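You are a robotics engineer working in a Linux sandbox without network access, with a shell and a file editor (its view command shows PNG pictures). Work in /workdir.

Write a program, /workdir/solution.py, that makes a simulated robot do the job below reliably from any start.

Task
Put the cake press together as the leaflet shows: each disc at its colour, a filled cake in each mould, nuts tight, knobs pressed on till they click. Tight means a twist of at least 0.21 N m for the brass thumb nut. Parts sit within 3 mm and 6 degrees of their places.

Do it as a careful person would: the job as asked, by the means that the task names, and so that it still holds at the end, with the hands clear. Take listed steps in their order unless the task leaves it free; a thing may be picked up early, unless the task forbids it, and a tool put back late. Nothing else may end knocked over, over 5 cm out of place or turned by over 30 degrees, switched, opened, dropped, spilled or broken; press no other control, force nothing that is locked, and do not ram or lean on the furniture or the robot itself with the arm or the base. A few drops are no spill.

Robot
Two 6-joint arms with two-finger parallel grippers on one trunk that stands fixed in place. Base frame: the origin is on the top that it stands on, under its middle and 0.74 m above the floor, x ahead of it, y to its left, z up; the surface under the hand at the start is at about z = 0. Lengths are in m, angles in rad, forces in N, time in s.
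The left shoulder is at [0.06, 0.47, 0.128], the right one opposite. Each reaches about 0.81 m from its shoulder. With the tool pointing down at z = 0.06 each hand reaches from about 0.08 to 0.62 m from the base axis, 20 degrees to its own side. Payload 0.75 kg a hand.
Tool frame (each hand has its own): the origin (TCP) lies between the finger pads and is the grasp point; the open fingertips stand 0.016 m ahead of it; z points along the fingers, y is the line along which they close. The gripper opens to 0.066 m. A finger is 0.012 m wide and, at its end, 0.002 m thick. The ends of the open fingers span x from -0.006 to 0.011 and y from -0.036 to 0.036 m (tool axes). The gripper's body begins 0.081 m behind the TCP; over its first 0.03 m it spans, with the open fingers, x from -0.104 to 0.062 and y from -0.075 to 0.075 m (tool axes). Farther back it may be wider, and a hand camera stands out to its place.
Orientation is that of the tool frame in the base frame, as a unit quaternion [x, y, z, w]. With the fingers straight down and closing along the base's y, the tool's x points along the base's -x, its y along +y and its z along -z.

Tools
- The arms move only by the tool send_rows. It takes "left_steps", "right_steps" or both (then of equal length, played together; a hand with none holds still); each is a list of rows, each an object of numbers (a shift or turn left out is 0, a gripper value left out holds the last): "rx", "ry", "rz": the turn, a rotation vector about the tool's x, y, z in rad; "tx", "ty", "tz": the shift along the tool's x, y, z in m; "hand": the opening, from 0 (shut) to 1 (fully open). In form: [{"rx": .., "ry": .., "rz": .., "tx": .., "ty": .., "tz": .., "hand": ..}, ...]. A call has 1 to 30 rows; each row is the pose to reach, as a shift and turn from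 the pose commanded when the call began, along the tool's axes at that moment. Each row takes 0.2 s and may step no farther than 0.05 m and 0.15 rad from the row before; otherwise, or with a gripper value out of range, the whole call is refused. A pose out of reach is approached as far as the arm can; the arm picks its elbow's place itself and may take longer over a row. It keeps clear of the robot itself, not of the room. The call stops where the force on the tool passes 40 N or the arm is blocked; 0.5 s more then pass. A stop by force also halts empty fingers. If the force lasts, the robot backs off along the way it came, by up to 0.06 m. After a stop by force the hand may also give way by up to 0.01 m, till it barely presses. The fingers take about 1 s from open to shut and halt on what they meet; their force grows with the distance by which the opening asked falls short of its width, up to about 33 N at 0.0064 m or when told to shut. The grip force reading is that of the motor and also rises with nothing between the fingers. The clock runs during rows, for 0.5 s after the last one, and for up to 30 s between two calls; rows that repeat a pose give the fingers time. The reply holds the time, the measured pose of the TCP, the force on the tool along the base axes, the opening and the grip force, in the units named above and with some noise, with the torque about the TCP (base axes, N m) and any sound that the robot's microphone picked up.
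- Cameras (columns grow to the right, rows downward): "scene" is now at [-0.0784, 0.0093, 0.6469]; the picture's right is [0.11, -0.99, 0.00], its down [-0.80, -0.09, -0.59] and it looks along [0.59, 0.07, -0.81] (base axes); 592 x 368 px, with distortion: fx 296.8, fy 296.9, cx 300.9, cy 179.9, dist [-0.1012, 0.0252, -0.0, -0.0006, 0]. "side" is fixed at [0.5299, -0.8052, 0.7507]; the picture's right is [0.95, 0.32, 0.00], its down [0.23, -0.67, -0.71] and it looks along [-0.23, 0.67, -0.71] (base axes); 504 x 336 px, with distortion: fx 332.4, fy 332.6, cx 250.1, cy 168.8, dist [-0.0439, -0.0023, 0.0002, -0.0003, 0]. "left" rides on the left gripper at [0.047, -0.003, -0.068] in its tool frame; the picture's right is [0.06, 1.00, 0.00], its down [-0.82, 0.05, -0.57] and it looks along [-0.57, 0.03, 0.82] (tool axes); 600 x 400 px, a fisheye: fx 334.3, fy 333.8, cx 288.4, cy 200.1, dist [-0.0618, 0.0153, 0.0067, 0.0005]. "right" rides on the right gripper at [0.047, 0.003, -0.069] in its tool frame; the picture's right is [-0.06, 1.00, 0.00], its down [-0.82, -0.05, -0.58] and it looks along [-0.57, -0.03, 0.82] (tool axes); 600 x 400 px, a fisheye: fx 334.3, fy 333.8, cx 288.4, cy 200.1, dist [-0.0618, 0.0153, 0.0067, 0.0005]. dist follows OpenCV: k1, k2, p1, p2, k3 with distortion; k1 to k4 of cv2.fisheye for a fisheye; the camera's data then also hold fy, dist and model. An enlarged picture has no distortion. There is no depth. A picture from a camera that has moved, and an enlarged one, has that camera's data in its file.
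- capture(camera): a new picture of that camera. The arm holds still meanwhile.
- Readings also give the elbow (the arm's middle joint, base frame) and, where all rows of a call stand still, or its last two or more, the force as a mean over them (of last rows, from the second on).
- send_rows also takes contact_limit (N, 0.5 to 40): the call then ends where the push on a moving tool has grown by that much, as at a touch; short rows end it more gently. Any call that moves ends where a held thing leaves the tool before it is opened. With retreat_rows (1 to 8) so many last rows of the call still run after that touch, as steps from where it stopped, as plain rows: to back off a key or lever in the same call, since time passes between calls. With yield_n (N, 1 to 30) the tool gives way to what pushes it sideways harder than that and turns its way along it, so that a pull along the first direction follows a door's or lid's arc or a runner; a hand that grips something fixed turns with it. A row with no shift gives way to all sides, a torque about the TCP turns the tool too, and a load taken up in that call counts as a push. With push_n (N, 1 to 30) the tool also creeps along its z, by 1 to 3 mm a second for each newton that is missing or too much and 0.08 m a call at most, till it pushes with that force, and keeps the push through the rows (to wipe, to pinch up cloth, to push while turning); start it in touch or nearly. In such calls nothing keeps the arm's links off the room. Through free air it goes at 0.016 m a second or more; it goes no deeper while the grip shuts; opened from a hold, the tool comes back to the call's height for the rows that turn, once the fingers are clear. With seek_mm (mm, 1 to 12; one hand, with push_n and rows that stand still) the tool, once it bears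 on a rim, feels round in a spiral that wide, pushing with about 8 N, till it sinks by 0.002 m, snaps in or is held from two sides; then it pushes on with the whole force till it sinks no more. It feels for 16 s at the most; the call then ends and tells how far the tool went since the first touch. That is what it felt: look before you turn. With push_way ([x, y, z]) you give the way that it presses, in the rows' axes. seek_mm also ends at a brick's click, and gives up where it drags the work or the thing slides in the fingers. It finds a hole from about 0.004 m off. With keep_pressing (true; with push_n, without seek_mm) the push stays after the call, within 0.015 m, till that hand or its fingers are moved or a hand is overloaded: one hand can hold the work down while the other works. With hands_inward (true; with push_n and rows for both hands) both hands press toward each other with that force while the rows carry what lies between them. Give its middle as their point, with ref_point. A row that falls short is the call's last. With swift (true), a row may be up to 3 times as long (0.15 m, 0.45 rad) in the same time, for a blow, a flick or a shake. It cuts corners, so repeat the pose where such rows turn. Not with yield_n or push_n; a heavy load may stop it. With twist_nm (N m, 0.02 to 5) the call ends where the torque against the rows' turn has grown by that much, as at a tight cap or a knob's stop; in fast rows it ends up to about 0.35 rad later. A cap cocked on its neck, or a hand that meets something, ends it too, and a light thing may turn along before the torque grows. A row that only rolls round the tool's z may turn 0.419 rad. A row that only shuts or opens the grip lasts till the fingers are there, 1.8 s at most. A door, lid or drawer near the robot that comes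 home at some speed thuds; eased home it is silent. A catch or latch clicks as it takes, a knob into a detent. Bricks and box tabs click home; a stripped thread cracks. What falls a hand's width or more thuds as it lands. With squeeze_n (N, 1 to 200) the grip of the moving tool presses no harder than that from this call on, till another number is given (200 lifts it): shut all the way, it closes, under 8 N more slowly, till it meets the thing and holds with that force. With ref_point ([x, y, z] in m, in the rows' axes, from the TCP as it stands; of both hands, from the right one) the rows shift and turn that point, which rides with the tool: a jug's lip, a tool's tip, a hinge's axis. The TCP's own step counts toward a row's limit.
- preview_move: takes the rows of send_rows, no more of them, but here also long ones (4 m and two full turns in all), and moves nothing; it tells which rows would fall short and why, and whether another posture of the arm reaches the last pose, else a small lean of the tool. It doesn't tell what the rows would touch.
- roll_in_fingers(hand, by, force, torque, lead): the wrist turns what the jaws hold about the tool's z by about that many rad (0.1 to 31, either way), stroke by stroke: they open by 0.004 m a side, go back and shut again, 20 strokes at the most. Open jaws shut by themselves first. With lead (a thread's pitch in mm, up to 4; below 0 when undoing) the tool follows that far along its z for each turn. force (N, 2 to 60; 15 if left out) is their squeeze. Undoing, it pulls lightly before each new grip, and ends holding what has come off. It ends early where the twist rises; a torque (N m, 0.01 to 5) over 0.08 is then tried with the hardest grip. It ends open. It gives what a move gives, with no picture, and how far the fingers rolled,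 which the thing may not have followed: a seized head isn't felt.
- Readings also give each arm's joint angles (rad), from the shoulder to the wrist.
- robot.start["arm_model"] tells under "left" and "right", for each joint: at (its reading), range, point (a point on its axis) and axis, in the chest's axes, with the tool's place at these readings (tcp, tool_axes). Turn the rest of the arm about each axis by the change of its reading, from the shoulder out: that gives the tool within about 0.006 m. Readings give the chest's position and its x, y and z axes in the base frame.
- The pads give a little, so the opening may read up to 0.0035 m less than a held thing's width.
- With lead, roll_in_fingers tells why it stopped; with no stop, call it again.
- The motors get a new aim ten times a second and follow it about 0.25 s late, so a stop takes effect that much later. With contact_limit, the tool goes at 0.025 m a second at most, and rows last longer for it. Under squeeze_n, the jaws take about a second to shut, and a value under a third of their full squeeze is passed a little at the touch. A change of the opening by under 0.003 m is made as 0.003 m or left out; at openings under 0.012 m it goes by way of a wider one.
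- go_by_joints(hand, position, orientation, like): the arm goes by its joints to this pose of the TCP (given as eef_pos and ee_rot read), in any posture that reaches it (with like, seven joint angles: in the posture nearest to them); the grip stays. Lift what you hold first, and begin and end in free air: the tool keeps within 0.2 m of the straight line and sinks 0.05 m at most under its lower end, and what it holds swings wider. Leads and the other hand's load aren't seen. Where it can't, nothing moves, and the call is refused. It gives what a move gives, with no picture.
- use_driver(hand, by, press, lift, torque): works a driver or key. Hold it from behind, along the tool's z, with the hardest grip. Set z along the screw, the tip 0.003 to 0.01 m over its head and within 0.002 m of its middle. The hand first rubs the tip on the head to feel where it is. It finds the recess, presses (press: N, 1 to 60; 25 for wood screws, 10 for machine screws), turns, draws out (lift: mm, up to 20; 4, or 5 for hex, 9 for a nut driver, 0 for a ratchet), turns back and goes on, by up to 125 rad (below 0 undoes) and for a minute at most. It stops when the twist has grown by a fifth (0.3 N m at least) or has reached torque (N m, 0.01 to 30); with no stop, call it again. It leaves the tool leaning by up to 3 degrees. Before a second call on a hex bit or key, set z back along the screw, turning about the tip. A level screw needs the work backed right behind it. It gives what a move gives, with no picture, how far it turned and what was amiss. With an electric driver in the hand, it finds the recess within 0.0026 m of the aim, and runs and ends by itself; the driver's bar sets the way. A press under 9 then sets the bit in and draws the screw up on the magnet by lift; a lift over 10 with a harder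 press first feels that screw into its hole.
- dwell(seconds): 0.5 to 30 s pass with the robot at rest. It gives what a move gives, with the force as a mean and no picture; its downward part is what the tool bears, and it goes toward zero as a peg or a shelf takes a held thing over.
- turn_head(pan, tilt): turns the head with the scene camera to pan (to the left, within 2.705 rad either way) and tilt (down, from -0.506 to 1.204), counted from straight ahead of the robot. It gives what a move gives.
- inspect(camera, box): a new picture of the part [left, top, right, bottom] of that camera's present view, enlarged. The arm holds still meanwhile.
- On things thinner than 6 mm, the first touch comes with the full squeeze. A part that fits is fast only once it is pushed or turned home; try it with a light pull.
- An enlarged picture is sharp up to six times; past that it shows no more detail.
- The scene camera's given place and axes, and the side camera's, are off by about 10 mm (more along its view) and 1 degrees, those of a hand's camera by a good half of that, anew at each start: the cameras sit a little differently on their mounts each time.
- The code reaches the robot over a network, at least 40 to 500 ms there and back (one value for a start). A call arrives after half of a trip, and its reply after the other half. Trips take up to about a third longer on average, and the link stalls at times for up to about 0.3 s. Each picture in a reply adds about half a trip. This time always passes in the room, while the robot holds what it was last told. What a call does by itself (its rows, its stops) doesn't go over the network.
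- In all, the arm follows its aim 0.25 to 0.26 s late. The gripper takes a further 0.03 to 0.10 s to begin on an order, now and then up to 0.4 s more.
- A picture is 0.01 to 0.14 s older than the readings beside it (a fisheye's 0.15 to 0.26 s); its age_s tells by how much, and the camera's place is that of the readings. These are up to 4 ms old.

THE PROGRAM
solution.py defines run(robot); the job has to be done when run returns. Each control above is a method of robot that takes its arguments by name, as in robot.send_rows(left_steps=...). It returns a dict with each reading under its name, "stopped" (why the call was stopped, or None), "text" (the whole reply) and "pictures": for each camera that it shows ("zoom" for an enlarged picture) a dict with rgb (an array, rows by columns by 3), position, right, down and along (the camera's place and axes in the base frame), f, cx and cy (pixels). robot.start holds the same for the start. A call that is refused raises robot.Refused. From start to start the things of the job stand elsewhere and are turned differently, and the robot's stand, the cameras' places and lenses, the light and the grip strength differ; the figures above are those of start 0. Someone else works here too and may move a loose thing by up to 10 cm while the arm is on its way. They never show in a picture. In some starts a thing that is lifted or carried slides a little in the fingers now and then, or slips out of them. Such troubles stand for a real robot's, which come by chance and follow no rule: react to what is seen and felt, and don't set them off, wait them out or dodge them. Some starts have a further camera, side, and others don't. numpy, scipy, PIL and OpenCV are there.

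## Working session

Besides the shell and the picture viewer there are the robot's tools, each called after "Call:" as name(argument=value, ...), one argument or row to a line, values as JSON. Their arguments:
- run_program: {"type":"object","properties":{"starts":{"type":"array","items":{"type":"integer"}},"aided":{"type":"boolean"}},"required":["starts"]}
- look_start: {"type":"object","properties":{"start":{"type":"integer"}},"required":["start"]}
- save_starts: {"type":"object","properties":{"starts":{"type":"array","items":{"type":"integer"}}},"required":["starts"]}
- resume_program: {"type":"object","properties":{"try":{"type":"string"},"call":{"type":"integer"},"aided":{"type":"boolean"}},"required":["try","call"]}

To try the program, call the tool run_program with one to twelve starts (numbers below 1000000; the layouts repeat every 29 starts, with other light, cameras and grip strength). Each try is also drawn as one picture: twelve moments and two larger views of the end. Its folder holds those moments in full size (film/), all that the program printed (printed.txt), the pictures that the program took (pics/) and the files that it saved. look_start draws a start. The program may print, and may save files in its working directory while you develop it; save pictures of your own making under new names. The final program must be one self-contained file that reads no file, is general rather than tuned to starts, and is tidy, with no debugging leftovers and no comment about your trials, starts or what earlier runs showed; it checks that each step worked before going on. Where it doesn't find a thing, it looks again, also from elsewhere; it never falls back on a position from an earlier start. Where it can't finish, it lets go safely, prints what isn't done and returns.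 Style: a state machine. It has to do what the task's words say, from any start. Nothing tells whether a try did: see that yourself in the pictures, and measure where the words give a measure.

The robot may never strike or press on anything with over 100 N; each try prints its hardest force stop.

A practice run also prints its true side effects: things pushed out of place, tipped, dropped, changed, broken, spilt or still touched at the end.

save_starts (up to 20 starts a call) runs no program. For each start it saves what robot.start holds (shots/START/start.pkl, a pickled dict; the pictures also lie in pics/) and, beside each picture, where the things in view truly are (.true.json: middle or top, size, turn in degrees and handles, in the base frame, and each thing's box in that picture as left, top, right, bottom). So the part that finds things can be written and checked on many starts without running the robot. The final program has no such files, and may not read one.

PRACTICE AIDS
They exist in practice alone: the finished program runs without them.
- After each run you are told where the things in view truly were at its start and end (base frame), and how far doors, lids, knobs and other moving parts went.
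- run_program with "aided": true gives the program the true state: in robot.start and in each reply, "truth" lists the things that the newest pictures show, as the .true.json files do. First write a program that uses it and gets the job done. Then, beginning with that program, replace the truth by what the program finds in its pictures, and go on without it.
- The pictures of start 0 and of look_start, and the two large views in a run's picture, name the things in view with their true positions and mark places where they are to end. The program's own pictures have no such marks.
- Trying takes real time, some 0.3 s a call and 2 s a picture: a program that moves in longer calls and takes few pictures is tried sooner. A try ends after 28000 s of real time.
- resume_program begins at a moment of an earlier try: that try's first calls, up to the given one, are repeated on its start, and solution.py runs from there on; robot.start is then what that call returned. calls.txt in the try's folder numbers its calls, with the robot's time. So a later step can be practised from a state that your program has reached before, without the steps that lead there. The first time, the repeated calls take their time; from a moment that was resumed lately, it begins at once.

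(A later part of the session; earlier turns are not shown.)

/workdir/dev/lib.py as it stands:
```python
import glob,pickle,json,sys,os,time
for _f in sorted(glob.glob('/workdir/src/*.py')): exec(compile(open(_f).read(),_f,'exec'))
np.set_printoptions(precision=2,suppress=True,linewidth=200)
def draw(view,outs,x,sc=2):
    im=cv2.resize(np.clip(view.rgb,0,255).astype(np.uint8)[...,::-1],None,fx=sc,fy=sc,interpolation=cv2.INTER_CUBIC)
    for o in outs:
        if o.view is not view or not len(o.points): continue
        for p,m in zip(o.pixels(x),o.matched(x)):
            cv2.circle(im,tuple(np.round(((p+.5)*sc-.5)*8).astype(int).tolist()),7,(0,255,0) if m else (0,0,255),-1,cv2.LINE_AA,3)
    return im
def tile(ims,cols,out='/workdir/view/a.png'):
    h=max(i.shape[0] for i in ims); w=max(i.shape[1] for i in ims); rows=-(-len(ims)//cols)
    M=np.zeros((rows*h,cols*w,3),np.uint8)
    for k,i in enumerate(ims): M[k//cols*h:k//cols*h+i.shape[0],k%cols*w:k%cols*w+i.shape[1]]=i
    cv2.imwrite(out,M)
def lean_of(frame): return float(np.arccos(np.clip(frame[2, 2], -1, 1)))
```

```bash
cd /workdir; cat src/60_plan.py src/50_bench.py; cat dev/ed.py; cat dev/cds.py; cat dev/sk.py
```

```text
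# ---------------------------------------------------------------------------
# Planning grasps and ways
# ---------------------------------------------------------------------------

DOWNWARD = np.diag([-1.0, 1.0, -1.0])
PAD = np.array([0.002, 0.0, 0.012])   # the middle of what the fingers grip with, in the tool's frame
TIP = 0.0158
TIP_MIDDLE = np.array([0.0033, 0.0, TIP])
AMPLE = 0.016                         # more clearance than this is no better
HOVER = 0.025
EASY_REACH = 0.56                     # farther out the arm no longer keeps its height well
DETOUR = 4.0                          # what setting a part down on the way costs
LEANS = np.arange(-30, 41, 10) * DEG   # of the tool against a part's axis
ALL_LEANS = np.arange(-170, 181, 10) * DEG
BRACE_PAD = np.array([0.002, 0.0, 0.005])
BRACE_LEAN = 83 * DEG
BRACE_HEIGHT = 0.127                  # of the pads, with the fingers just over the bar


def balls_in(xs, ys, zs, radius):
    """Balls (x, y, z, radius) that fill a box given in millimetres."""
    axes = [np.linspace(low + 0.7 * radius, high - 0.7 * radius, max(2, round((high - low) / radius / 1.5)))
            for low, high in (xs, ys, zs)]
    return np.array([(*centre, radius) for centre in itertools.product(*axes)]) * MM


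def finger_balls():
    """Balls on the skin of one finger, with y counted from the inner face of its tip."""
    heights = (-60, -48, -37, -15, 15)
    sides = ((-29, -27, -20.6, -12.8, -1.7), (27, 27, 18.7, 14.4, 8.3), (6, 6, 6, 4, 1), (28, 28, 26, 16, 1.5))
    balls = []
    for z in (15, 10, 4, -3, -10, -18, -27, -37, -48, -60):
        back, front, inner, outer = (np.interp(z, heights, side) for side in sides)
        for x in np.linspace(back, front, int((front - back) / 9) + 2):
            balls += [(x, y, z, 0.8) for y in np.linspace(inner, outer, int((outer - inner) / 12) + 2)]
    return np.array(balls) * MM


FINGER_BALLS = finger_balls()
RAIL = ((-32, 31), (-75, 75), (-102, -70))
BRACKET = ((-102, -30), (-24, 24), (-140, -84))
BRACKET_END = ((-120, -90), (-24, 24), (-140, -98))
LENS = ((28, 62), (-15, 15), (-100, -65))
HAND_BALLS = np.vstack([balls_in(*RAIL, 12), balls_in(*BRACKET, 14), balls_in(*BRACKET_END, 14), balls_in(*LENS, 9),
                        np.array([(0, 0, z, 42) for z in (-130, -165, -200)]) * MM])
ARM_FOOT = Shape().cylinder(112, -128, -42)   # what the robot keeps its hand out of, from the shoulder
GRIPPER = (Shape().box(*RAIL).box(*BRACKET).box(*BRACKET_END).box(*LENS).cylinder(42, -240, -100)
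           .box((-29, 27), (-45, 45), (-70, -37)).box((-21, 19), (-43, 43), (-37, -15))
           .box((-13, 15), (-33, 33), (-15, 0)).box((-7, 12), (-25, 25), (0, 16)))


def part_balls(part):
    """Balls that fill a part, in the frame that its pose is given in."""
    balls = [balls_in(*(box.T / MM), 6) for box in part.shape.boxes]
    for _, _, radius, low, high, _ in part.shape.cylinders:
        for z in np.linspace(low, high, int((high - low) / 0.012) + 2):
            rim = Shape(12).circle(radius / MM, z / MM).points
            balls.append(np.c_[rim, np.zeros(len(rim))])
    balls = np.vstack(balls)
    return np.c_[apply(part.frame, balls[:, :3]), balls[:, 3]]


def gripper_balls(opening):
    finger = FINGER_BALLS + (0, opening / 2, 0, 0)
    return np.vstack([finger, finger * (1, -1, 1, 1), HAND_BALLS])


def clearances(arm, postures, balls, obstacles, floor=0):
    """How far balls that ride on the tool, and the forearm, stay from the obstacles."""
    frames = arm.base @ joint_frames(postures)
    tools, elbows, wrists = frames[:, 6], frames[:, None, 2, :3, 3], frames[:, None, 4, :3, 3]
    forearms = wrists + np.linspace(0.1, 1, 8)[:, None] * (elbows - wrists)
    centres = np.hstack([balls[:, :3] @ tools[:, :3, :3].transpose(0, 2, 1) + tools[:, None, :3, 3], forearms])
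    radii = np.r_[balls[:, 3], np.full(8, 0.042)]
    heights = centres[..., 2] - radii - floor
    gaps = np.where((radii > 0.005) | (heights < MM), heights, 2 * AMPLE)
    middles = centres.mean(0)
    sweeps = length(centres - middles).max(0) + radii
    for thing in obstacles:
        near = thing.distance(middles) < sweeps + 2 * AMPLE
        if near.any():
            gaps[:, near] = np.minimum(gaps[:, near], thing.distance(centres[:, near]) - radii[near])
    return np.minimum(gaps.min(1), 2 * AMPLE)


def wrists_at(arm, tools):
    """Where the wrist is, from the shoulder, for poses of the tool."""
    return ((inverse(arm.base) @ tools) @ (0, 0, -HAND, 1))[..., :3]


def within_reach(arm, tools):
    """Which poses of the tool the arm can take."""
    wrists = wrists_at(arm, tools)
    joints, (low, high) = arm.joints_for(tools), arm.limits
    return (length(wrists) < REACH) & (length(wrists[..., :2]) > 0.1) & ((low < joints) & (joints < high)).all(-1)


def grip_on(kind, lean):
    """The tool's pose in the frame of a part that it holds at that lean."""
    pad, height = PAD * (kind is not NUT, 0, 1), kind.hold + TIP - PAD[2]
    if abs(lean) > np.pi / 2:
        height = min(height, kind.height - 0.008)
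    across = upright(0, 0, height, np.pi / 2 * (kind is BAR))
    return across @ pose(rotation([0, -lean, 0]) @ DOWNWARD) @ pose(place=-pad)


def lean_cost(lean):
    return abs(lean) * (1 + 2 * abs(lean))


@dataclass
class Stance:
    """A pose of the tool at a part, and the poses that lead away from it into free air."""

    arm: Arm
    way: np.ndarray
    opening: float
    cost: float

    @property
    def tool(self):
        return self.way[0]

    @property
    def gate(self):
        return self.way[-1]


def upward(tool, rise):
    return [shifted(tool, z * UP) for z in (0, 0.012, 0.006 + rise / 2, rise)]


def best_stance(arm, ways, openings, obstacles):
    """Of the ways to a part, the one with the most room and the least strain on the arm, or None."""
    ways = np.array(ways)
    ways = ways[within_reach(arm, ways).all(1) & (ways[:, 0, 2, 2] < 0)]
    if not len(ways):
        return None
    postures = arm.joints_for(ways)
    stretch = np.maximum(length(wrists_at(arm, ways)).mean(1) - EASY_REACH, 0) / 0.015
    slant = np.arccos(np.minimum(-ways[:, 0, 2, 2], 1))
    strain = 0.25 * np.abs(postures[:, 0, 5]) + 0.5 * np.abs(postures[:, 0, 3]) + stretch ** 2 + 2.5 * lean_cost(slant)
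    best = None
    for narrowing, opening in enumerate(np.minimum(openings, FULL_OPENING)):
        if best is None or best.cost > 2 * narrowing:
            joints, balls = postures.reshape(-1, 6), gripper_balls(opening)
            room = np.minimum(clearances(arm, joints - arm.geometry.zeros, balls, [Thing(ARM_FOOT, arm.base)], -1),
                              clearances(arm, joints, balls, obstacles)).reshape(len(ways), -1)
            costs = strain + 2 * narrowing + 12 * np.maximum(1 - room[:, 1:].min(1) / AMPLE, 0) ** 2
            costs[room.min(1) < 0.001] = np.inf
            if costs.min() < (best.cost if best else np.inf):
                best = Stance(arm, ways[costs.argmin()], opening, costs.min())
    return best


def headings(kind):
    """The turns about a part's axis that leave it looking the same."""
    return [upright(0, 0, 0, angle * DEG) for angle in range(0, 360, 180 if kind is BAR else 10)]


def pick_stance(arm, part, lean, obstacles):
    kind = part.kind
    rise = max(kind.height - kind.hold, part.fallen * kind.width / 2) + HOVER
    ways = [upward(part.frame @ heading @ grip_on(kind, lean), rise) for heading in headings(kind)]
    return best_stance(arm, ways, kind.width + np.array([0.014, 0.007]), obstacles)


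def place_stance(arm, kind, goal, final, grip, obstacles):
    goal = shifted(goal, final * kind.fall * UP)
    rise = kind.entry + 0.012 - goal[2, 3] if final else HOVER
    ways = [upward(goal @ heading @ grip, rise) for heading in headings(kind)]
    return best_stance(arm, ways, kind.width + np.array([0.012, 0.007]), obstacles)


def easiest_pick(arms, part, obstacles):
    """The best stance of either arm at a part, or None."""
    stances = [(pick_stance(arm, part, lean, obstacles), lean) for lean, arm in itertools.product(LEANS, arms)]
    return min(stances, key=lambda pair: pair[0].cost + 10 * lean_cost(pair[1]) if pair[0] else np.inf)[0]


def brace_stance(arm, bench, index):
    """How the arm holds a plunger's rod from the front, with its fingertips just over the bar."""
    turn = rotation([0, -BRACE_LEAN, 0]) @ DOWNWARD
    way = [pose(turn, shift - turn @ BRACE_PAD) for shift in ((0, 0, 0), (-0.012, 0, 0.012), (-0.03, 0, 0.02))]
    ways = [bench.plate.frame @ upright(0, STATIONS[index] * MM, BRACE_HEIGHT, heading) @ way
            for heading in span(25 * DEG, 5 * DEG)]
    return best_stance(arm, ways, [0.03], bench.all_but(bench.seated[PLUNGER, index], bench.seated[BAR, 0]))


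@dataclass
class Transfer:
    """One trip of a part in one hand: to its seat (final), or to a free spot for a new grip."""

    part: Thing
    lean: float
    pick: Stance
    goal: np.ndarray
    final: bool
    cost: float
    brace: Stance = None


def with_brace(things, brace):
    return things + [Thing(GRIPPER, brace.tool)] if brace else things


def perched(part, seat):
    """Whether a nut or a knob rests on its stud or rod already."""
    return part.kind.perch > 0 and part.tilt < COCKED and length(part.place - seat[:3, 3]) < part.kind.perch + 0.005


def free_spots(bench, part, arms, reach, wanted, count):
    """Places on the table with the wanted room round them, and about within that reach of the arms."""
    spots = np.array(list(itertools.product(np.arange(0.04, 0.6, 0.01), span(0.52, 0.01), [0.005])))
    room = np.min([thing.distance(spots) for thing in bench.all_but(part)], 0)
    stretch = np.max([length(spots[:, :2] - arm.shoulder[:2, 3]) for arm in arms], 0)
    costs = np.where(room > 0.042, np.maximum(stretch, reach) - 2 * np.minimum(room, wanted), np.inf)
    chosen = []
    while len(chosen) < count and costs.min() < np.inf:
        chosen.append(spots[costs.argmin()] * (1, 1, 0))
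        costs[length(spots - chosen[-1]) < 0.7 * wanted] = np.inf
    return chosen


def stopovers(arms, bench, part):
    """Poses in which the part can be set down for a new grip: for the other arm, or to turn it up step by step."""
    frames = [upright(*spot) for spot in free_spots(bench, part, arms, 0.54, 0.075, 6)]
    for arm in arms if part.fallen else ():
        for spot in free_spots(bench, part, [arm], 0.33, 0.13, 2):
            frames += part.kind.resting_poses(spot, 60)
    return [frame for frame in frames if all(
        thing.distance(part_balls(replace(part, frame=frame))[:, :3]).min() > 0.008 for thing in bench.all_but(part))]


def plan_transfer(arms, bench, parts, index, failures):
    """The first trip of the cheapest way for one of the parts to its seat, or None.

    failures counts how often each grip, as a lean and an arm, has gone wrong.
    """
    kind = parts[0].kind
    seat = bench.seat_of(kind, index)
    parts = [part for part in parts if length(part.place[:2] - seat[:2, 3]) < 0.03] or parts
    braces = {arm: brace_stance(other, bench, index) for arm, other in (arms, arms[::-1]) if kind is KNOB}

    @cache
    def seating(lean, arm):
        if lean not in LEANS or (kind is NUT and lean) or (kind is KNOB and not braces[arm]):
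            return None
        stance = place_stance(arm, kind, seat, True, grip_on(kind, lean), with_brace(bench.things, braces.get(arm)))
        return stance and replace(stance, cost=stance.cost + 7 * (kind is not CAKE) * lean_cost(lean))

    def first_trip(part, stops):
        frames = [part.frame, *stops, seat]
        grips = list(itertools.product(ALL_LEANS if part.fallen else LEANS, arms))
        stances = [[pick_stance(arm, replace(part, frame=frame), lean, bench.all_but(part)) for lean, arm in grips]
                   for frame in frames[:-1]] + [[seating(*grip) for grip in grips]]
        if perched(part, seat):
            stances[0] = stances[-1]
        costs = np.array([[stance.cost + failures[grip] if stance else np.inf for stance, grip in zip(row, grips)]
                          for row in stances])
        trips = costs[:, None] + costs + DETOUR
        (cost, *_), (stop, *_) = dijkstra(trips.min(-1), indices=len(stops) + 1, return_predecessors=True)
        if cost == np.inf:
            return None
        choice = trips[0, stop].argmin()
        (lean, arm), final = grips[choice], frames[stop] is seat
        return Transfer(part, lean, stances[0][choice], frames[stop], final, cost - DETOUR,
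                        braces.get(arm) if final else None)

    def cheapest(transfers):
        return min(filter(None, transfers), key=lambda transfer: transfer.cost, default=None)

    best = cheapest(first_trip(part, []) for part in parts)
    if kind in (CAKE, BAR) or (best and best.cost < DETOUR + 0.5):
        return best
    return cheapest(first_trip(part, stopovers(arms, bench, part)) for part in parts)


def climb(arm, tool, height):
    """Joint angles that raise the tool to a height, drawing it in where the reach runs out."""
    postures = []
    for z in np.linspace(0, max(height - tool[2, 3], 0), 12):
        local = inverse(arm.base) @ shifted(tool, z * UP)
        wrist = apply(local, -HAND * UP)
        excess = length(wrist[:2]) - np.sqrt(max(REACH ** 2 - wrist[2] ** 2, 0.01))
        postures.append(joints_at(shifted(local, -max(excess, 0) * unit(wrist * (1, 1, 0)))))
    return np.array(postures)


def plan_way(arm, goal, obstacles):
    """Joint angles that take the tool up, across and down to the goal, no higher than needed."""
    start = arm.tool
    balls = gripper_balls(arm.opening)
    if arm.held:
        balls = np.vstack([balls, part_balls(arm.held)])
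    ways = []
    for height in np.arange(max(start[2, 3], goal[2, 3]), 0.4, 0.015):
        up, down = climb(arm, start, height), climb(arm, goal, height)[::-1]
        across = np.linspace(up[-1], down[0], int(np.abs(down[0] - up[-1]).max() / 0.02) + 2)
        room = clearances(arm, across, balls, obstacles)
        ends = clearances(arm, np.vstack([up, down]), balls, obstacles)
        ways.append((min(room.min(), ends.min() + AMPLE), np.vstack([up, across, down])))
        if room.min() > 1.2 * AMPLE:
            break
    room, way = max(ways, key=lambda way: way[0])
    if room < 0.006:
        raise Setback(f"no clear way for the {arm.hand} arm")
    return way


# ---------------------------------------------------------------------------
# What stands where on the table
# ---------------------------------------------------------------------------

class Bench:
    """The plate, the fixtures and the parts, as last seen."""

    def __init__(self, robot):
        self.robot = robot
        self.stand = Thing(STAND, np.eye(4))
        self.plate = None
        self.marks = []
        self.furniture = [self.stand, Thing(MAST, MAST_POSE), Thing(WALL, np.eye(4))]
        self.loose = []
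        self.seated = {}
        self.head_error = np.eye(4)

    @property
    def fixtures(self):
        return [*self.furniture, self.plate, *self.seated.values()]

    @property
    def things(self):
        return self.fixtures + self.loose

    @property
    def complete(self):
        return not any(self.missing(kind) for kind in KINDS)

    def all_but(self, *excepted):
        return [thing for thing in self.things if thing not in excepted]

    def seat_of(self, kind, index):
        return self.plate.frame @ upright(0, kind.places[index] * MM, kind.seat)

    def strays(self, part, index):
        """How far the foot and the top of a part stand beside the axis of its seat."""
        return apply(part.frame, [0 * UP, part.kind.height * UP])[:, :2] - self.seat_of(part.kind, index)[:2, 3]

    def on_plate(self, part):
        return self.plate.distance(part.place * (1, 1, 0) + 0.005 * UP) < 0

    def missing(self, kind):
        """How many parts of a kind are neither in place nor known to lie on the table."""
        return len(kind.places) - sum(thing.kind is kind for thing in self.things)

    def enlarged(self, box):
        view = View(self.robot.inspect(camera="scene", box=[int(edge) for edge in box])["pictures"]["zoom"])
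        view.camera = self.head_error @ view.given
        return view

    def overview(self):
        """The table from above, pieced together from enlarged pictures of the head's camera."""
        size = View(self.robot.start["pictures"]["scene"]).size
        corners = [np.array(corner) * size * 0.317 for corner in itertools.product(range(3), repeat=2)]
        tiles = [self.enlarged([*corner, *(corner + 0.365 * size)]) for corner in corners]
        if self.plate is None:
            self.find_plate(from_above(tiles))
            for tile in tiles:
                tile.camera = self.head_error @ tile.given
        return from_above(tiles)

    def find_plate(self, plan):
        """Finds the plate and, by it and the feet of the arms, how the head's camera truly sits."""
        shifts = span(0.045, 0.003)
        trials = twists(x=shifts, y=shifts, z=span(0.024, 0.008), rz=span(3 * DEG, DEG))
        motion, match, _ = register([self.stand], plan, upright(0.06, 0), (0.03, 0.03, 0.02, 0, 0, 0.03),
                                    trials=trials, blur=3)
        camera = inverse(motion) @ plan.camera

        bluish = (plan.rgb * plan.gain) @ (-1, 0, 1) > 0
        cover = cv2.blur(np.float32(bluish & ~plan.blocked), (320, 100))
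        row, column = np.unravel_index(cover.argmax(), cover.shape)
        x, y, _ = plan.on_level([column, row], 0.016)[0]
        shifts = span(0.03, 0.003)
        trials = twists(x=shifts, y=shifts, rz=span(20 * DEG, DEG))
        plate = measure(Thing(PLATE, upright(x + 0.007, y)), plan, (0.03, 0.03, 0.02, 0.03, 0.03, 0.3),
                        trials=trials, blur=3, tries=3)
        if min(match, plate.match) < 0.3:
            raise Setback("the base plate was not found")

        x, y, _ = apply(inverse(motion), plate.place)
        placings = ((self.stand.moved(motion), lambda twist: inverse(nudged(camera, twist[:6]))),
                    (plate, lambda twist: inverse(nudged(camera, twist[:6]))
                     @ upright(x + twist[6], y + twist[7], 0, twist[8])))
        outlines, pixels = [], []
        for thing, placing in placings:
            edges = visible_edges(thing, plan, ())
            pixels.append(plan.project(edges[:, :3]))
            outlines.append(Outline(plan, apply(inverse(thing.frame), edges[:, :3]),
                                    edges[:, 3:] @ thing.frame[:3, :3], placing))
        spread = np.array([0.03] * 8 + [1.0])
        twist = least_squares(lambda twist: np.concatenate(
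            [(outline.pixels(twist) - seen).ravel() for outline, seen in zip(outlines, pixels)]
            + [twist / spread]), np.zeros(9)).x
        twist, _ = fit(outlines, twist, spread, (5, 4, 3, 3, 2, 2, 1.5))
        self.head_error = nudged(camera, twist[:6]) @ inverse(plan.camera)
        self.plate = Thing(PLATE, upright(x + twist[6], y + twist[7], 0, twist[8]))

    def read_marks(self, plan):
        patches = [[(MARK_X, y + aside, 16) for aside in range(-12, 13, 4)] for y in STATIONS]
        self.marks = [colour_at(plan, apply(self.plate.frame, np.array(patch) * MM)) for patch in patches]

    def find_leaflet(self, plan):
        """The leaflet is the largest pale patch behind the plate; its lower edge is on the table."""
        colours = plan.rgb * plan.gain
        pale = (colours[..., 2] > 0.78 * colours[..., 1]) & (colours[..., 1] > 0.5)
        pale = cv2.morphologyEx(np.uint8(pale), cv2.MORPH_CLOSE, np.ones((5, 5)))
        xs, ys = np.arange(self.plate.place[0] + 0.08, TABLE[1, 0], MM), np.arange(*TABLE[:, 1], MM)
        grid = np.dstack([*np.meshgrid(xs, ys, indexing="ij"), np.zeros((len(xs), len(ys)))])
        cover = cv2.blur(sample(np.float32(pale), plan.project(grid)), (420, 1))
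        rows = np.nonzero(cover.max(1) > 0.9)[0]
        if len(rows):
            middle = ys[cover[rows[0]:rows[0] + 10].sum(0).argmax()]
            frame = pose(rotation([0, LEAFLET_LEAN, 0]), [xs[rows[0]], middle, 0])
            self.furniture.append(Thing(LEAFLET, frame))

    def find_tray(self):
        """The tray lies under the row of cakes."""
        cakes = np.array([part.place[:2] for part in self.loose if part.kind is CAKE])
        if len(cakes) == len(CAKE.places):
            way = np.linalg.svd(cakes - cakes.mean(0))[2][0]
            self.furniture.append(Thing(TRAY, upright(*cakes.mean(0), 0, np.arctan2(way[1], way[0]))))

    def confirms(self, plan, part):
        """Whether the plan shows the part where it is thought to be."""
        seen = measure(part, plan, (0.002, 0.002, 0, 0, 0, 0), self.things)
        return seen.match > 0.5 and length(seen.place - part.place) < 0.003

    def admit(self, found):
        """Adds found parts that are missing and that stand apart from all else, the best matches first."""
        for part in sorted(found, key=lambda part: -part.match):
            core = apply(part.frame, part.kind.middle)
            free = all(thing.distance(core) > 0.008 for thing in self.things if thing.shape is not TRAY)
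            if free and self.missing(part.kind):
                self.loose.append(part)

    def take_stock(self, plan):
        """Adds what the plan shows of the missing parts."""
        found = [part for kind in filter(self.missing, KINDS) for part in find_upright(plan, kind, self.fixtures)]
        self.admit(part for part in found if part.match > SURE)
        if not self.complete:
            self.admit(found + find_strays(plan, list(filter(self.missing, KINDS)), self.things))
import glob
def sub(n, old, new):
    path=glob.glob('/workdir/src/%s*'%n)[0]
    s=open(path).read(); assert s.count(old)==1,(path,old[:70],s.count(old)); open(path,'w').write(s.replace(old,new))
def between(n, a, b, new):
    """replace from the start of a up to (not including) b"""
    path=glob.glob('/workdir/src/%s*'%n)[0]
    s=open(path).read(); assert s.count(a)==1,(path,a,s.count(a)); i=s.index(a); j=s.index(b,i+len(a)) if b else len(s); open(path,'w').write(s[:i]+new+s[j:])
"""builds cake-in-mould data set: (run,call,view,mould,seat,true offset,tilt)"""
from harness import *
out=[]
for run in sys.argv[1:]:
  for d in sorted(glob.glob('/workdir/runs/%s*'%run)):
    if not os.path.exists(d+'/replies.pkl'): continue
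    R={n:(a,k,r) for n,a,k,r in pickle.load(open(d+'/replies.pkl','rb'))}; last=None; bad=0
    for l in open(d+'/log.txt'):
        w=l.split()
        if len(w)>1 and w[1]=='cake_in': last=w[0][2:]
        if w and w[0]=='VERIFY_CAKE' and last:
            n=int(w[1][1:]); A=load(d+'/ck/%04d_VERIFY_CAKE.pkl'%n)[0]; seat=A.transfer.goal[:3,3]
            a=load(d+'/ov/%s.pkl'%last); last=None
            T=[t for t in R[n+1][2].get('truth') or [] if 'cake' in t['name']]
            if not T: continue
            t=min(T,key=lambda t:length(t['centre']-seat))
            if t['centre'][2]>.06: continue
            P0=A.bench.plate.place; c=np.array([round(P0[0]/.05)*.05,round((P0[1]-.015)/.05)*.05+.015,0])
            if t['tilt']>20:
                bad+=1
                if bad>3: continue
            fs=sorted(glob.glob(d+'/pics/*_%s.json'%A.arm.hand)); 
            cand=[f for f in fs if length(np.array(json.load(open(f))['position'])-a[1].given[:3,3])<1e-6]
            best=None
            for f in cand:
                p=json.load(open(f)); p['rgb']=cv2.imread(f[:-4]+'png')[...,::-1]; v=View(p); e=np.abs(v.unshaded().rgb-a[1].rgb).mean()
                if best is None or e<best[0]: best=e,v
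            v=best[1]; v.camera=a[1].camera; v.blocked=a[1].blocked
            out.append((os.path.basename(d),n,v,a[4][0].frame,seat,np.array(t['centre'])-c+P0*(1,1,0)-seat,t['tilt']))
save(out,'/workdir/view/cakes.pkl'); print(len(out))
"""sk.py RUN: cake height at release and landing"""
from harness import *
for d in sorted(glob.glob('/workdir/runs/%s*'%sys.argv[1])):
    run=d.split('/')[-1]; R=replies(run); out=[]
    for f in sorted(glob.glob(d+'/ck/*SINK_CAKE*')):
        A=load(f)[0]; n=int(os.path.basename(f)[:4]); seat=A.transfer.goal[:3,3]; h=A.arm.hand
        def tr(k,name='cake'):
            c=sorted([x for x in R[k][2].get('truth') or [] if name in x['name']],key=lambda x:length(np.array(x['centre'])[:2]-seat[:2]))
            return (np.array(c[0]['centre'])-(.0007,0,0)-seat,c[0]['tilt']) if c else (np.zeros(3)*np.nan,-1)
        k=[k for k in range(n+1,n+9) if k in R and 'squeeze_n' in R[k][1]]
        if not k: continue
        k=k[0]
        out.append('l%.0f n%d w%.0f>%.0f fall %.0f>%.0f t%d mz%.0f'%(180-lean_of(A.arm.tool)/DEG,k-n-1,R[k-1][2][h+'_gripper_width']*1e3,R[k][2][h+'_gripper_width']*1e3,tr(k-1)[0][2]*1e3-13,tr(k)[0][2]*1e3-13,tr(k+1)[1],tr(k+1,'mould')[0][2]*1e3-11))
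    print(run[9:],' | '.join(out))
```

```bash
cd /workdir/dev; python sk.py 057; python sk.py 050; cat harness.py | head -150
```

```text
101 l30 n3 w41>42 fall 19>-0 t0 mz0 | l10 n1 w41>44 fall 15>-0 t0 mz0 | l0 n2 w41>42 fall 15>-0 t0 mz0
15 l10 n1 w40>42 fall 17>-0 t0 mz0 | l0 n1 w41>41 fall 16>16 t1 mz0 | l0 n1 w41>44 fall 16>-0 t0 mz0
17 l10 n1 w41>41 fall 17>17 t0 mz0
20 l30 n3 w41>43 fall 17>6 t0 mz0 | l10 n1 w41>41 fall 16>16 t0 mz0
22 l10 n1 w42>42 fall 15>-0 t0 mz0 | l0 n2 w40>42 fall 16>-0 t0 mz0 | l1 n2 w41>43 fall 16>-0 t0 mz0
23 l20 n1 w41>43 fall 17>-0 t0 mz0 | l0 n3 w42>43 fall 15>-0 t0 mz0 | l0 n1 w42>44 fall 15>-0 t0 mz0
"""Development wrapper: log.txt, overlays (ov/), checkpoints (ck/NCALL_STATE.pkl)."""
import sys; sys.path.insert(0,'/workdir/dev')
import lib,io,traceback
from lib import *
CONST={k:v for k,v in vars(lib).items() if isinstance(v,(Kind,Shape))}
CONST.update({k.name+'.shape':k.shape for k in KINDS})
class P(pickle.Pickler):
    def persistent_id(s,o):
        if isinstance(o,Spy): return 'robot'
        if isinstance(o,lib.State): return 'State.'+o.name
        for k,v in CONST.items():
            if v is o: return k
class U(pickle.Unpickler):
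    robot=None
    def persistent_load(s,k): return s.robot if k=='robot' else lib.State[k[6:]] if k.startswith('State.') else CONST[k]
def save(o,f): P(open(f,'wb')).dump(o)
def load(f,robot=None): u=U(open(f,'rb')); u.robot=robot; return u.load()
LOGF=None
def log(*a):
    print(*a,file=LOGF or sys.stdout,flush=True)
def f1(v): return '['+' '.join('%.1f'%x for x in np.ravel(v))+']'
KNOWN=('stops so far','clock','left_','right_','chest','head pan','left joints','right joints')
class Spy:
    def __init__(s,robot,n=0): s.r=robot; s.n=n; s.start=robot.start; s.Refused=robot.Refused; s.clock=0; s.truth=None; s.replies=[]
    def __getattr__(s,name):
        def call(**kw):
            r=getattr(s.r,name)(**kw); s.n+=name!='preview_move'; s.clock=r.get('clock',s.clock); s.last=r
            if r.get('truth') and r.get('pictures'): s.truth=r['truth']
            s.replies.append((s.n,name,kw,{k:v for k,v in r.items() if k!='pictures'}))
            if name not in('capture','inspect'):
                x=[l for l in r['text'].split('\n') if l.strip() and not l.startswith(KNOWN)]
                if x: log('    #%d %s:'%(s.n,name),' / '.join(x)[:600])
            return r
        return call
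_reg=lib.register; NOV=[0]
def register(things,view,pivot,spread,others=(),trials=None,blur=2.0,tries=1):
    r=_reg(things,view,pivot,spread,others,trials,blur,tries)
    if view.size[0]<1000 and LOGF and not QUIET[0] and sys._getframe(1).f_code.co_name!='best_rest':
        NOV[0]+=1; t=things[0]; name=t.kind.name if t.kind else 'plate' if len(things)==1 else 'all'
        log('    ov%d %s %s m=%.2f'%(NOV[0],sys._getframe(2 if sys._getframe(1).f_code.co_name=='measure' else 1).f_code.co_name,name,r[1]),f1(difference(inverse(pivot)@r[0]@pivot,np.eye(4))*1000))
        cv2.imwrite('ov/%d.jpg'%NOV[0],overlay(things,view,r[0],others))
        v=object.__new__(View); v.__dict__.update(view.__dict__,_directions={},rgb=view.rgb.astype(np.float16))
        save((things,v,pivot,spread,others,trials,blur,tries),'ov/%d.pkl'%NOV[0])
    return r
QUIET=[False]
def loadov(f):
    a=list(load(f)); a[1].rgb=a[1].rgb.astype(np.float32); return a
def overlay(things,view,motion,others,sc=1):
    mv=[t.moved(motion) for t in things]; oth=[o for o in others if o not in things]
    e=np.vstack([visible_edges(t,view,mv+oth) for t in mv])
    return draw(view,[Outline(view,e[:,:3],e[:,3:],lambda x:inverse(view.camera))],0,sc)
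lib.register=register
def begin(robot,ck=None):
    global LOGF
    LOGF=open('log.txt','w'); os.makedirs('ov',exist_ok=True); os.makedirs('ck',exist_ok=True)
    if ck:
        spy=Spy(robot,int(os.path.basename(ck).split('_')[0])); A,spy.start=load(ck,spy)
        upgrade(A)
        for k,v in dict(failures=Counter(),nudges=0,tight=False).items(): A.__dict__.setdefault(k,v)
        if A.transfer: A.transfer.__dict__.setdefault('lean',0.0)
    else: spy=Spy(robot); A=Assembly(spy)
    return A,spy
def go(A,spy,until=lambda A:False):
    try:
        while A.state is not State.DONE and not until(A):
            st=A.state; slim={'pictures':{'scene':spy.start['pictures']['scene']}}
            save((A,slim),'ck/%04d_%s.pkl'%(spy.n,st.name)); t=time.process_time(); n=spy.n
            so=sys.stdout; sys.stdout=buf=io.StringIO()
            try: A.step()
            finally: sys.stdout=so
            if buf.getvalue(): print(buf.getvalue(),end=''); log('!!',buf.getvalue().strip())
            x=''
            if st is State.CHOOSE and A.state is State.APPROACH:
                T=A.transfer; x='%s %d %s %s from %s lean %.0f cost %.1f'%(A.job[0].name,A.job[1],T.pick.arm.hand,'final' if T.final else 'to '+f1(T.goal[:2,3]*1000),f1(T.part.place*1000),180-lean_of(T.pick.tool)/DEG,T.cost)
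            elif A.arm and A.arm.held: x='w=%.1f part-goal %s'%(A.arm.opening*1000,f1(((A.arm.tool@A.arm.held.frame)[:3,3]-A.transfer.goal[:3,3])*1000))
            elif st in(State.VERIFY,State.VERIFY_CAKE): x='part-goal %s tilt %.1f'%(f1((A.transfer.part.place-A.transfer.goal[:3,3])*1000),lean_of(A.transfer.part.frame)/DEG)+' '+truth_near(spy,A.job[0].name,A.transfer.goal[:3,3]+A.job[0].height/2*UP)
            log('%s%s #%d t=%.0f cpu=%.1f'%('' if st is State.CHOOSE else '  ',st.name,n,spy.clock,time.process_time()-t),x)
        save((A,{'pictures':{'scene':spy.start['pictures']['scene']}}),'ck/%04d_END.pkl'%spy.n)
    except Exception: log(traceback.format_exc()); print(traceback.format_exc()[-600:])
    pickle.dump(spy.replies,open('replies.pkl','wb'))
def rundir(n): return sorted(glob.glob('/workdir/runs/%s*'%n.rstrip('/')))[0]
def picture(run,n):
    f=[f for f in glob.glob(rundir(run)+'/pics/%03d_*.json'%n) if 'true' not in f][0]
    d=json.load(open(f)); d['rgb']=cv2.imread(f[:-4]+'png')[...,::-1]; return d
def replies(run): return {n:(name,kw,r) for n,name,kw,r in pickle.load(open(rundir(run)+'/replies.pkl','rb'))}
class Replay:
    """Feeds the zoom pictures of a run, from call n on."""
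    def __init__(s,run,n=0):
        s.run=run; s.ns=sorted(int(os.path.basename(f).split('_')[0]) for f in glob.glob(rundir(run)+'/pics/*zoom*.png')); s.ns=[k for k in s.ns if k>n]
        s.start={'pictures':{'scene':dict(json.load(open('/workdir/start0/pics/000_scene.json')),rgb=np.zeros((368,592,3)))}}
    def inspect(s,**kw): return {'pictures':{'zoom':picture(s.run,s.ns.pop(0))}}
def showplan(plan,things,out='/workdir/view/a.png',sc=1):
    im=overlay(things,plan,np.eye(4),[]); cv2.imwrite(out,cv2.resize(im,None,fx=sc,fy=sc,interpolation=cv2.INTER_AREA))
def truth_near(spy,name,near):
    T=spy.truth['things'] if isinstance(spy.truth,dict) else spy.truth or []
    c=sorted([t for t in T if name in t['name']],key=lambda t:length(np.array(t['centre'])-near))
    return 'TRUE %s tilt %s'%(f1((np.array(c[0]['centre'])-near)*1000),c[0]['tilt']) if c else ''
def upgrade(A):
    for a in A.arms: a.__dict__.setdefault('clicked',False)
    if not any(t.shape is MAST for t in A.bench.furniture): A.bench.furniture.append(Thing(MAST,MAST_POSE))
    return A
def ckpt(run,pat): return upgrade(load(sorted(glob.glob('/workdir/runs/%s/ck/*%s*'%(run,pat)))[0])[0])
def at_job(run,job):
    for f in sorted(glob.glob('/workdir/runs/%s/ck/*CHOOSE*'%run)):
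        A=load(f)[0]
        if len(A.bench.seated)==JOBS.index(job): return upgrade(A)
def pic_of_call(run,call):
    R=replies(run); ns=sorted({int(os.path.basename(f).split('_')[0]) for f in glob.glob(rundir(run)+'/pics/*.png')}-{0})
    calls=[n for n in sorted(R) if R[n][0] in('capture','inspect')]; assert len(ns)==len(calls),(len(ns),len(calls))
    return picture(run,ns[calls.index(call)])Traceback (most recent call last):
  File "/workdir/dev/sk.py", line 4, in <module>
    run=d.split('/')[-1]; R=replies(run); out=[]
                            ~~~~~~~^^^^^
  File "/workdir/dev/harness.py", line 85, in replies
    def replies(run): return {n:(name,kw,r) for n,name,kw,r in pickle.load(open(rundir(run)+'/replies.pkl','rb'))}
                                                                           ~~~~^^^^^^^^^^^^^^^^^^^^^^^^^^^^^^^^^
FileNotFoundError: [Errno 2] No such file or directory: '/workdir/runs/050_start101/replies.pkl'
```

```bash
cd /workdir/dev; sed -n 1,191p ../src/30_vision.py; grep -n "ov13[0-9] " -A0 ../runs/057_start23/log.txt | head -20
```

```text
# ---------------------------------------------------------------------------
# Pictures, and fitting shapes to the edges in them
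# ---------------------------------------------------------------------------

class View:
    """A picture with its lens, the pose given for its camera and the best estimate of that pose."""

    def __init__(self, picture, blur=0.7):
        self.rgb = cv2.GaussianBlur(np.asarray(picture["rgb"], np.float32), (0, 0), blur)
        self.size = np.array(self.rgb.shape[1::-1])
        self.focal = np.array([picture["f"], picture.get("fy", picture["f"])])
        self.centre = np.array([picture["cx"], picture["cy"]])
        self.model = picture.get("model")
        self.dist = np.array(picture.get("dist", np.zeros(5)), float)
        axes = np.array([picture["right"], picture["down"], picture["along"]]).T
        self.given = pose(Rotation.from_matrix(axes).as_matrix(), picture["position"])
        self.camera = self.given
        self.gain = np.ones(3)
        self.blocked = np.zeros(self.rgb.shape[:2], bool)
        self._directions = {}

    def pixels(self, points):
        """Where points of the camera's frame lie in the picture."""
        x, y, z = np.moveaxis(points, -1, 0)
        k = self.dist
        if self.model == "fisheye":
            radius = np.maximum(np.hypot(x, y), 1e-12)
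            angle = np.minimum(np.arctan2(radius, z), 1.5)
            scale = angle * np.polyval([k[3], k[2], k[1], k[0], 1], angle ** 2) / radius
            x, y = x * scale, y * scale
        else:
            x, y = x / np.maximum(z, 1e-3), y / np.maximum(z, 1e-3)
            if self.model:
                square = np.minimum(x * x + y * y, 4.0)
                scale = np.polyval([k[4], k[1], k[0], 1], square)
                x, y = (x * scale + 2 * k[2] * x * y + k[3] * (square + 2 * x * x),
                        y * scale + 2 * k[3] * x * y + k[2] * (square + 2 * y * y))
        return np.stack([x, y], -1) * self.focal + self.centre

    def project(self, points):
        """Where points of the room lie in the picture."""
        return self.pixels(apply(inverse(self.camera), points))

    def rays(self, pixels):
        """The directions, in the camera's frame, in which pixels look."""
        flat = (np.asarray(pixels, float).reshape(-1, 2) - self.centre) / self.focal
        if self.model == "fisheye":
            radius = angle = length(flat)
            for _ in range(8):
                angle = radius / np.polyval([*self.dist[::-1], 1], angle ** 2)
            return np.c_[unit(flat) * np.sin(angle)[:, None], np.cos(angle)]
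        if self.model:
            flat = cv2.undistortPointsIter(flat[:, None], np.eye(3), self.dist, None, None,
                                           (cv2.TERM_CRITERIA_COUNT, 30, 0))[:, 0]
        return unit(np.c_[flat, np.ones(len(flat))])

    def on_level(self, pixels, height):
        """The points of the room at that height which the pixels show."""
        rays, eye = self.rays(pixels) @ self.camera[:3, :3].T, self.camera[:3, 3]
        return eye + rays * (height - eye[2]) / rays[:, 2:]

    def shows(self, pixels, border=3):
        """Which pixels are in the picture and not covered by the robot."""
        inside = ((pixels > border) & (pixels < self.size - 1 - border)).all(-1)
        spots = np.clip(np.round(pixels), 0, self.size - 1).astype(int)
        return inside & ~self.blocked[spots[..., 1], spots[..., 0]]

    def unshaded(self):
        """The view with nothing but its hues, so that light and shade make no edges."""
        view = copy(self)
        levels = np.log(cv2.GaussianBlur(self.rgb, (0, 0), 0.7) + 6)
        view.rgb, view._directions = 250 * (levels - levels.mean(-1, keepdims=True)), {}
        return view

    def directions(self, blur):
        if blur not in self._directions:
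            field = edge_directions(self.rgb)
            field[self.blocked] = 0
            self._directions[blur] = cv2.GaussianBlur(field, (0, 0), blur)
        return self._directions[blur]

    def edges_near(self, pixels, normals, reach):
        """For each pixel, the offset along its normal to the best edge, and that edge's weight."""
        steps = np.arange(-np.ceil(reach) - 1, np.ceil(reach) + 1.1, 0.5)
        line = pixels[:, None] + steps[:, None] * normals[:, None]
        aside = (normals[:, ::-1] * (1, -1))[:, None]
        left, middle, right = (sample(self.rgb, line + side * aside) for side in (-1, 0, 1))
        profile = (left + middle + right) / 3
        across = length(profile[:, 2:] - profile[:, :-2])
        along = length(right - left)[:, 2:-2] / 2
        before, peak, after = across[:, :-2], across[:, 1:-1], across[:, 2:]
        steps = steps[2:-2]
        is_edge = (peak >= before) & (peak > after) & (peak > 2.5) & (along < 0.6 * peak)
        merit = is_edge * np.sqrt(peak) * np.exp(-(steps / reach) ** 2)
        best = np.arange(len(pixels)), merit.argmax(1)
        bend = np.minimum(before[best] - 2 * peak[best] + after[best], -1e-6)
        offset = steps[best[1]] + np.clip(0.25 * (before[best] - after[best]) / bend, -0.5, 0.5)
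        return offset, is_edge[best] * peak[best] ** 2 / (peak[best] ** 2 + 36)


def sample(image, pixels):
    """The image's values at a two-dimensional array of pixels."""
    return cv2.remap(image, pixels.astype(np.float32), None, cv2.INTER_LINEAR)


def edge_directions(rgb, faint=4.0):
    """Cosine and sine of twice the direction across the edge at each pixel; small where faint."""
    dx = cv2.Sobel(rgb, cv2.CV_32F, 1, 0, scale=1 / 8)
    dy = cv2.Sobel(rgb, cv2.CV_32F, 0, 1, scale=1 / 8)
    xx, yy, xy = (dx * dx).sum(-1), (dy * dy).sum(-1), (dx * dy).sum(-1)
    return np.dstack([xx - yy, 2 * xy]) / (xx + yy + faint ** 2)[..., None]


class Outline:
    """The edges of a shape in one view; placing maps the unknowns to its pose before the camera."""

    def __init__(self, view, points, tangents, placing):
        self.view, self.points, self.tangents, self.placing = view, points, tangents, placing

    def thinned(self, count):
        step = max(1, len(self.points) // count)
        return Outline(self.view, self.points[::step], self.tangents[::step], self.placing)

    def pixels(self, unknowns):
        return self.view.pixels(apply(self.placing(unknowns), self.points))

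    def drawn(self, unknowns):
        """The outline's pixels and its normals there."""
        frame = self.placing(unknowns)
        pixels = self.view.pixels(apply(frame, self.points))
        ahead = self.view.pixels(apply(frame, self.points + 1e-5 * self.tangents))
        return pixels, unit(ahead - pixels)[:, ::-1] * (1, -1)

    def likeness(self, trials, blur):
        """How well the outline runs along edges of the picture, for each trial of the unknowns."""
        scores = []
        ends = np.stack([self.points, self.points + 1e-5 * self.tangents])[:, None]
        for batch in np.array_split(trials, len(trials) // 500 + 1):
            frames = np.array([self.placing(trial) for trial in batch])
            pixels, ahead = self.view.pixels(ends @ frames[:, :3, :3].transpose(0, 2, 1)
                                             + frames[:, None, :3, 3])
            x, y = np.moveaxis(ahead - pixels, -1, 0)
            cos, sin = np.moveaxis(sample(self.view.directions(blur), pixels), -1, 0)
            scores.append((((y * y - x * x) * cos - 2 * x * y * sin) / (x * x + y * y + 1e-18)).sum(1))
        return np.concatenate(scores)

    def promising(self, trials, blur, count):
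        """The trials that look most like the picture, each well apart from the better ones."""
        chosen = []
        for trial in trials[np.argsort(-self.likeness(trials, blur))[:40 * count]]:
            if len(chosen) < count and all(length(self.pixels(trial) - self.pixels(other)).mean() > 2 * blur
                                           for other in chosen):
                chosen.append(trial)
        return chosen

    def matched(self, unknowns, within=1.2):
        """Which of the outline's points have an edge of the picture at them."""
        offset, weight = self.view.edges_near(*self.drawn(unknowns), 2 * within)
        return (np.abs(offset) < within) & (weight > 0.2)


def fit(outlines, start, spread, reaches):
    """Draws the outlines onto the edges near them, searching less far in each round.

    spread holds the standard deviations of the unknowns about zero.
    Returns the unknowns and their covariance.
    """
    unknowns = np.array(start, float)
    prior = np.diag(np.asarray(spread, float) ** -2.0)
    information = prior
    outlines = [outline for outline in outlines if len(outline.points)]
    for reach in reaches if outlines else ():
        slopes, offsets, weights = [], [], []
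        for outline in outlines:
            pixels, normals = outline.drawn(unknowns)
            offset, weight = outline.view.edges_near(pixels, normals, reach)
            moved = [outline.pixels(unknowns + step) for step in 1e-6 * np.eye(len(unknowns))]
            slopes.append(((np.array(moved) - pixels) * normals).sum(-1).T / 1e-6)
            offsets.append(offset)
            weights.append(weight * outline.view.shows(pixels))
        slopes, offsets, weights = np.vstack(slopes), np.hstack(offsets), np.hstack(weights)
        step = np.zeros(len(unknowns))
        for scale in np.array([1.0, 0.6, 0.4, 0.3, 0.3]) * reach:
            trust = weights / (1 + ((offsets - slopes @ step) / scale) ** 2) ** 2
            weighted = slopes.T * trust / max(1.0, reach / 2) ** 2
            information = weighted @ slopes + prior
            step = np.linalg.solve(information, weighted @ offsets - prior @ unknowns)
        unknowns += step
    return unknowns, np.linalg.inv(information)


233:    ov130 part_in_fingers plunger m=0.73 [0.5 -0.0 -0.0 -0.0 -0.0 0.0]
234:    ov131 part_in_fingers plunger m=0.76 [-0.1 -0.2 0.8 0.1 -45.2 -0.0]
235:    ov132 part_in_fingers plunger m=0.77 [-0.1 -0.2 0.8 -0.6 -40.6 0.0]
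--
237:    ov133 part_in_fingers plunger m=0.45 [1.8 -0.0 0.0 -0.0 -0.0 0.0]
238:    ov134 part_in_fingers plunger m=0.45 [2.6 -0.2 0.0 0.5 27.8 -0.0]
239:    ov135 part_in_fingers plunger m=0.55 [2.7 -0.1 10.3 -0.0 0.3 0.0]
--
243:    ov136 part_in_fingers plunger m=0.43 [4.3 -0.0 -0.0 -0.0 0.0 0.0]
244:    ov137 part_in_fingers plunger m=0.43 [4.4 -0.2 1.1 0.4 41.4 -0.0]
245:    ov138 part_in_fingers plunger m=0.49 [4.7 -0.2 7.1 1.0 42.0 -0.0]
--
247:    ov139 part_in_fingers plunger m=0.44 [3.8 -0.0 0.0 -0.0 0.0 -0.0]
```

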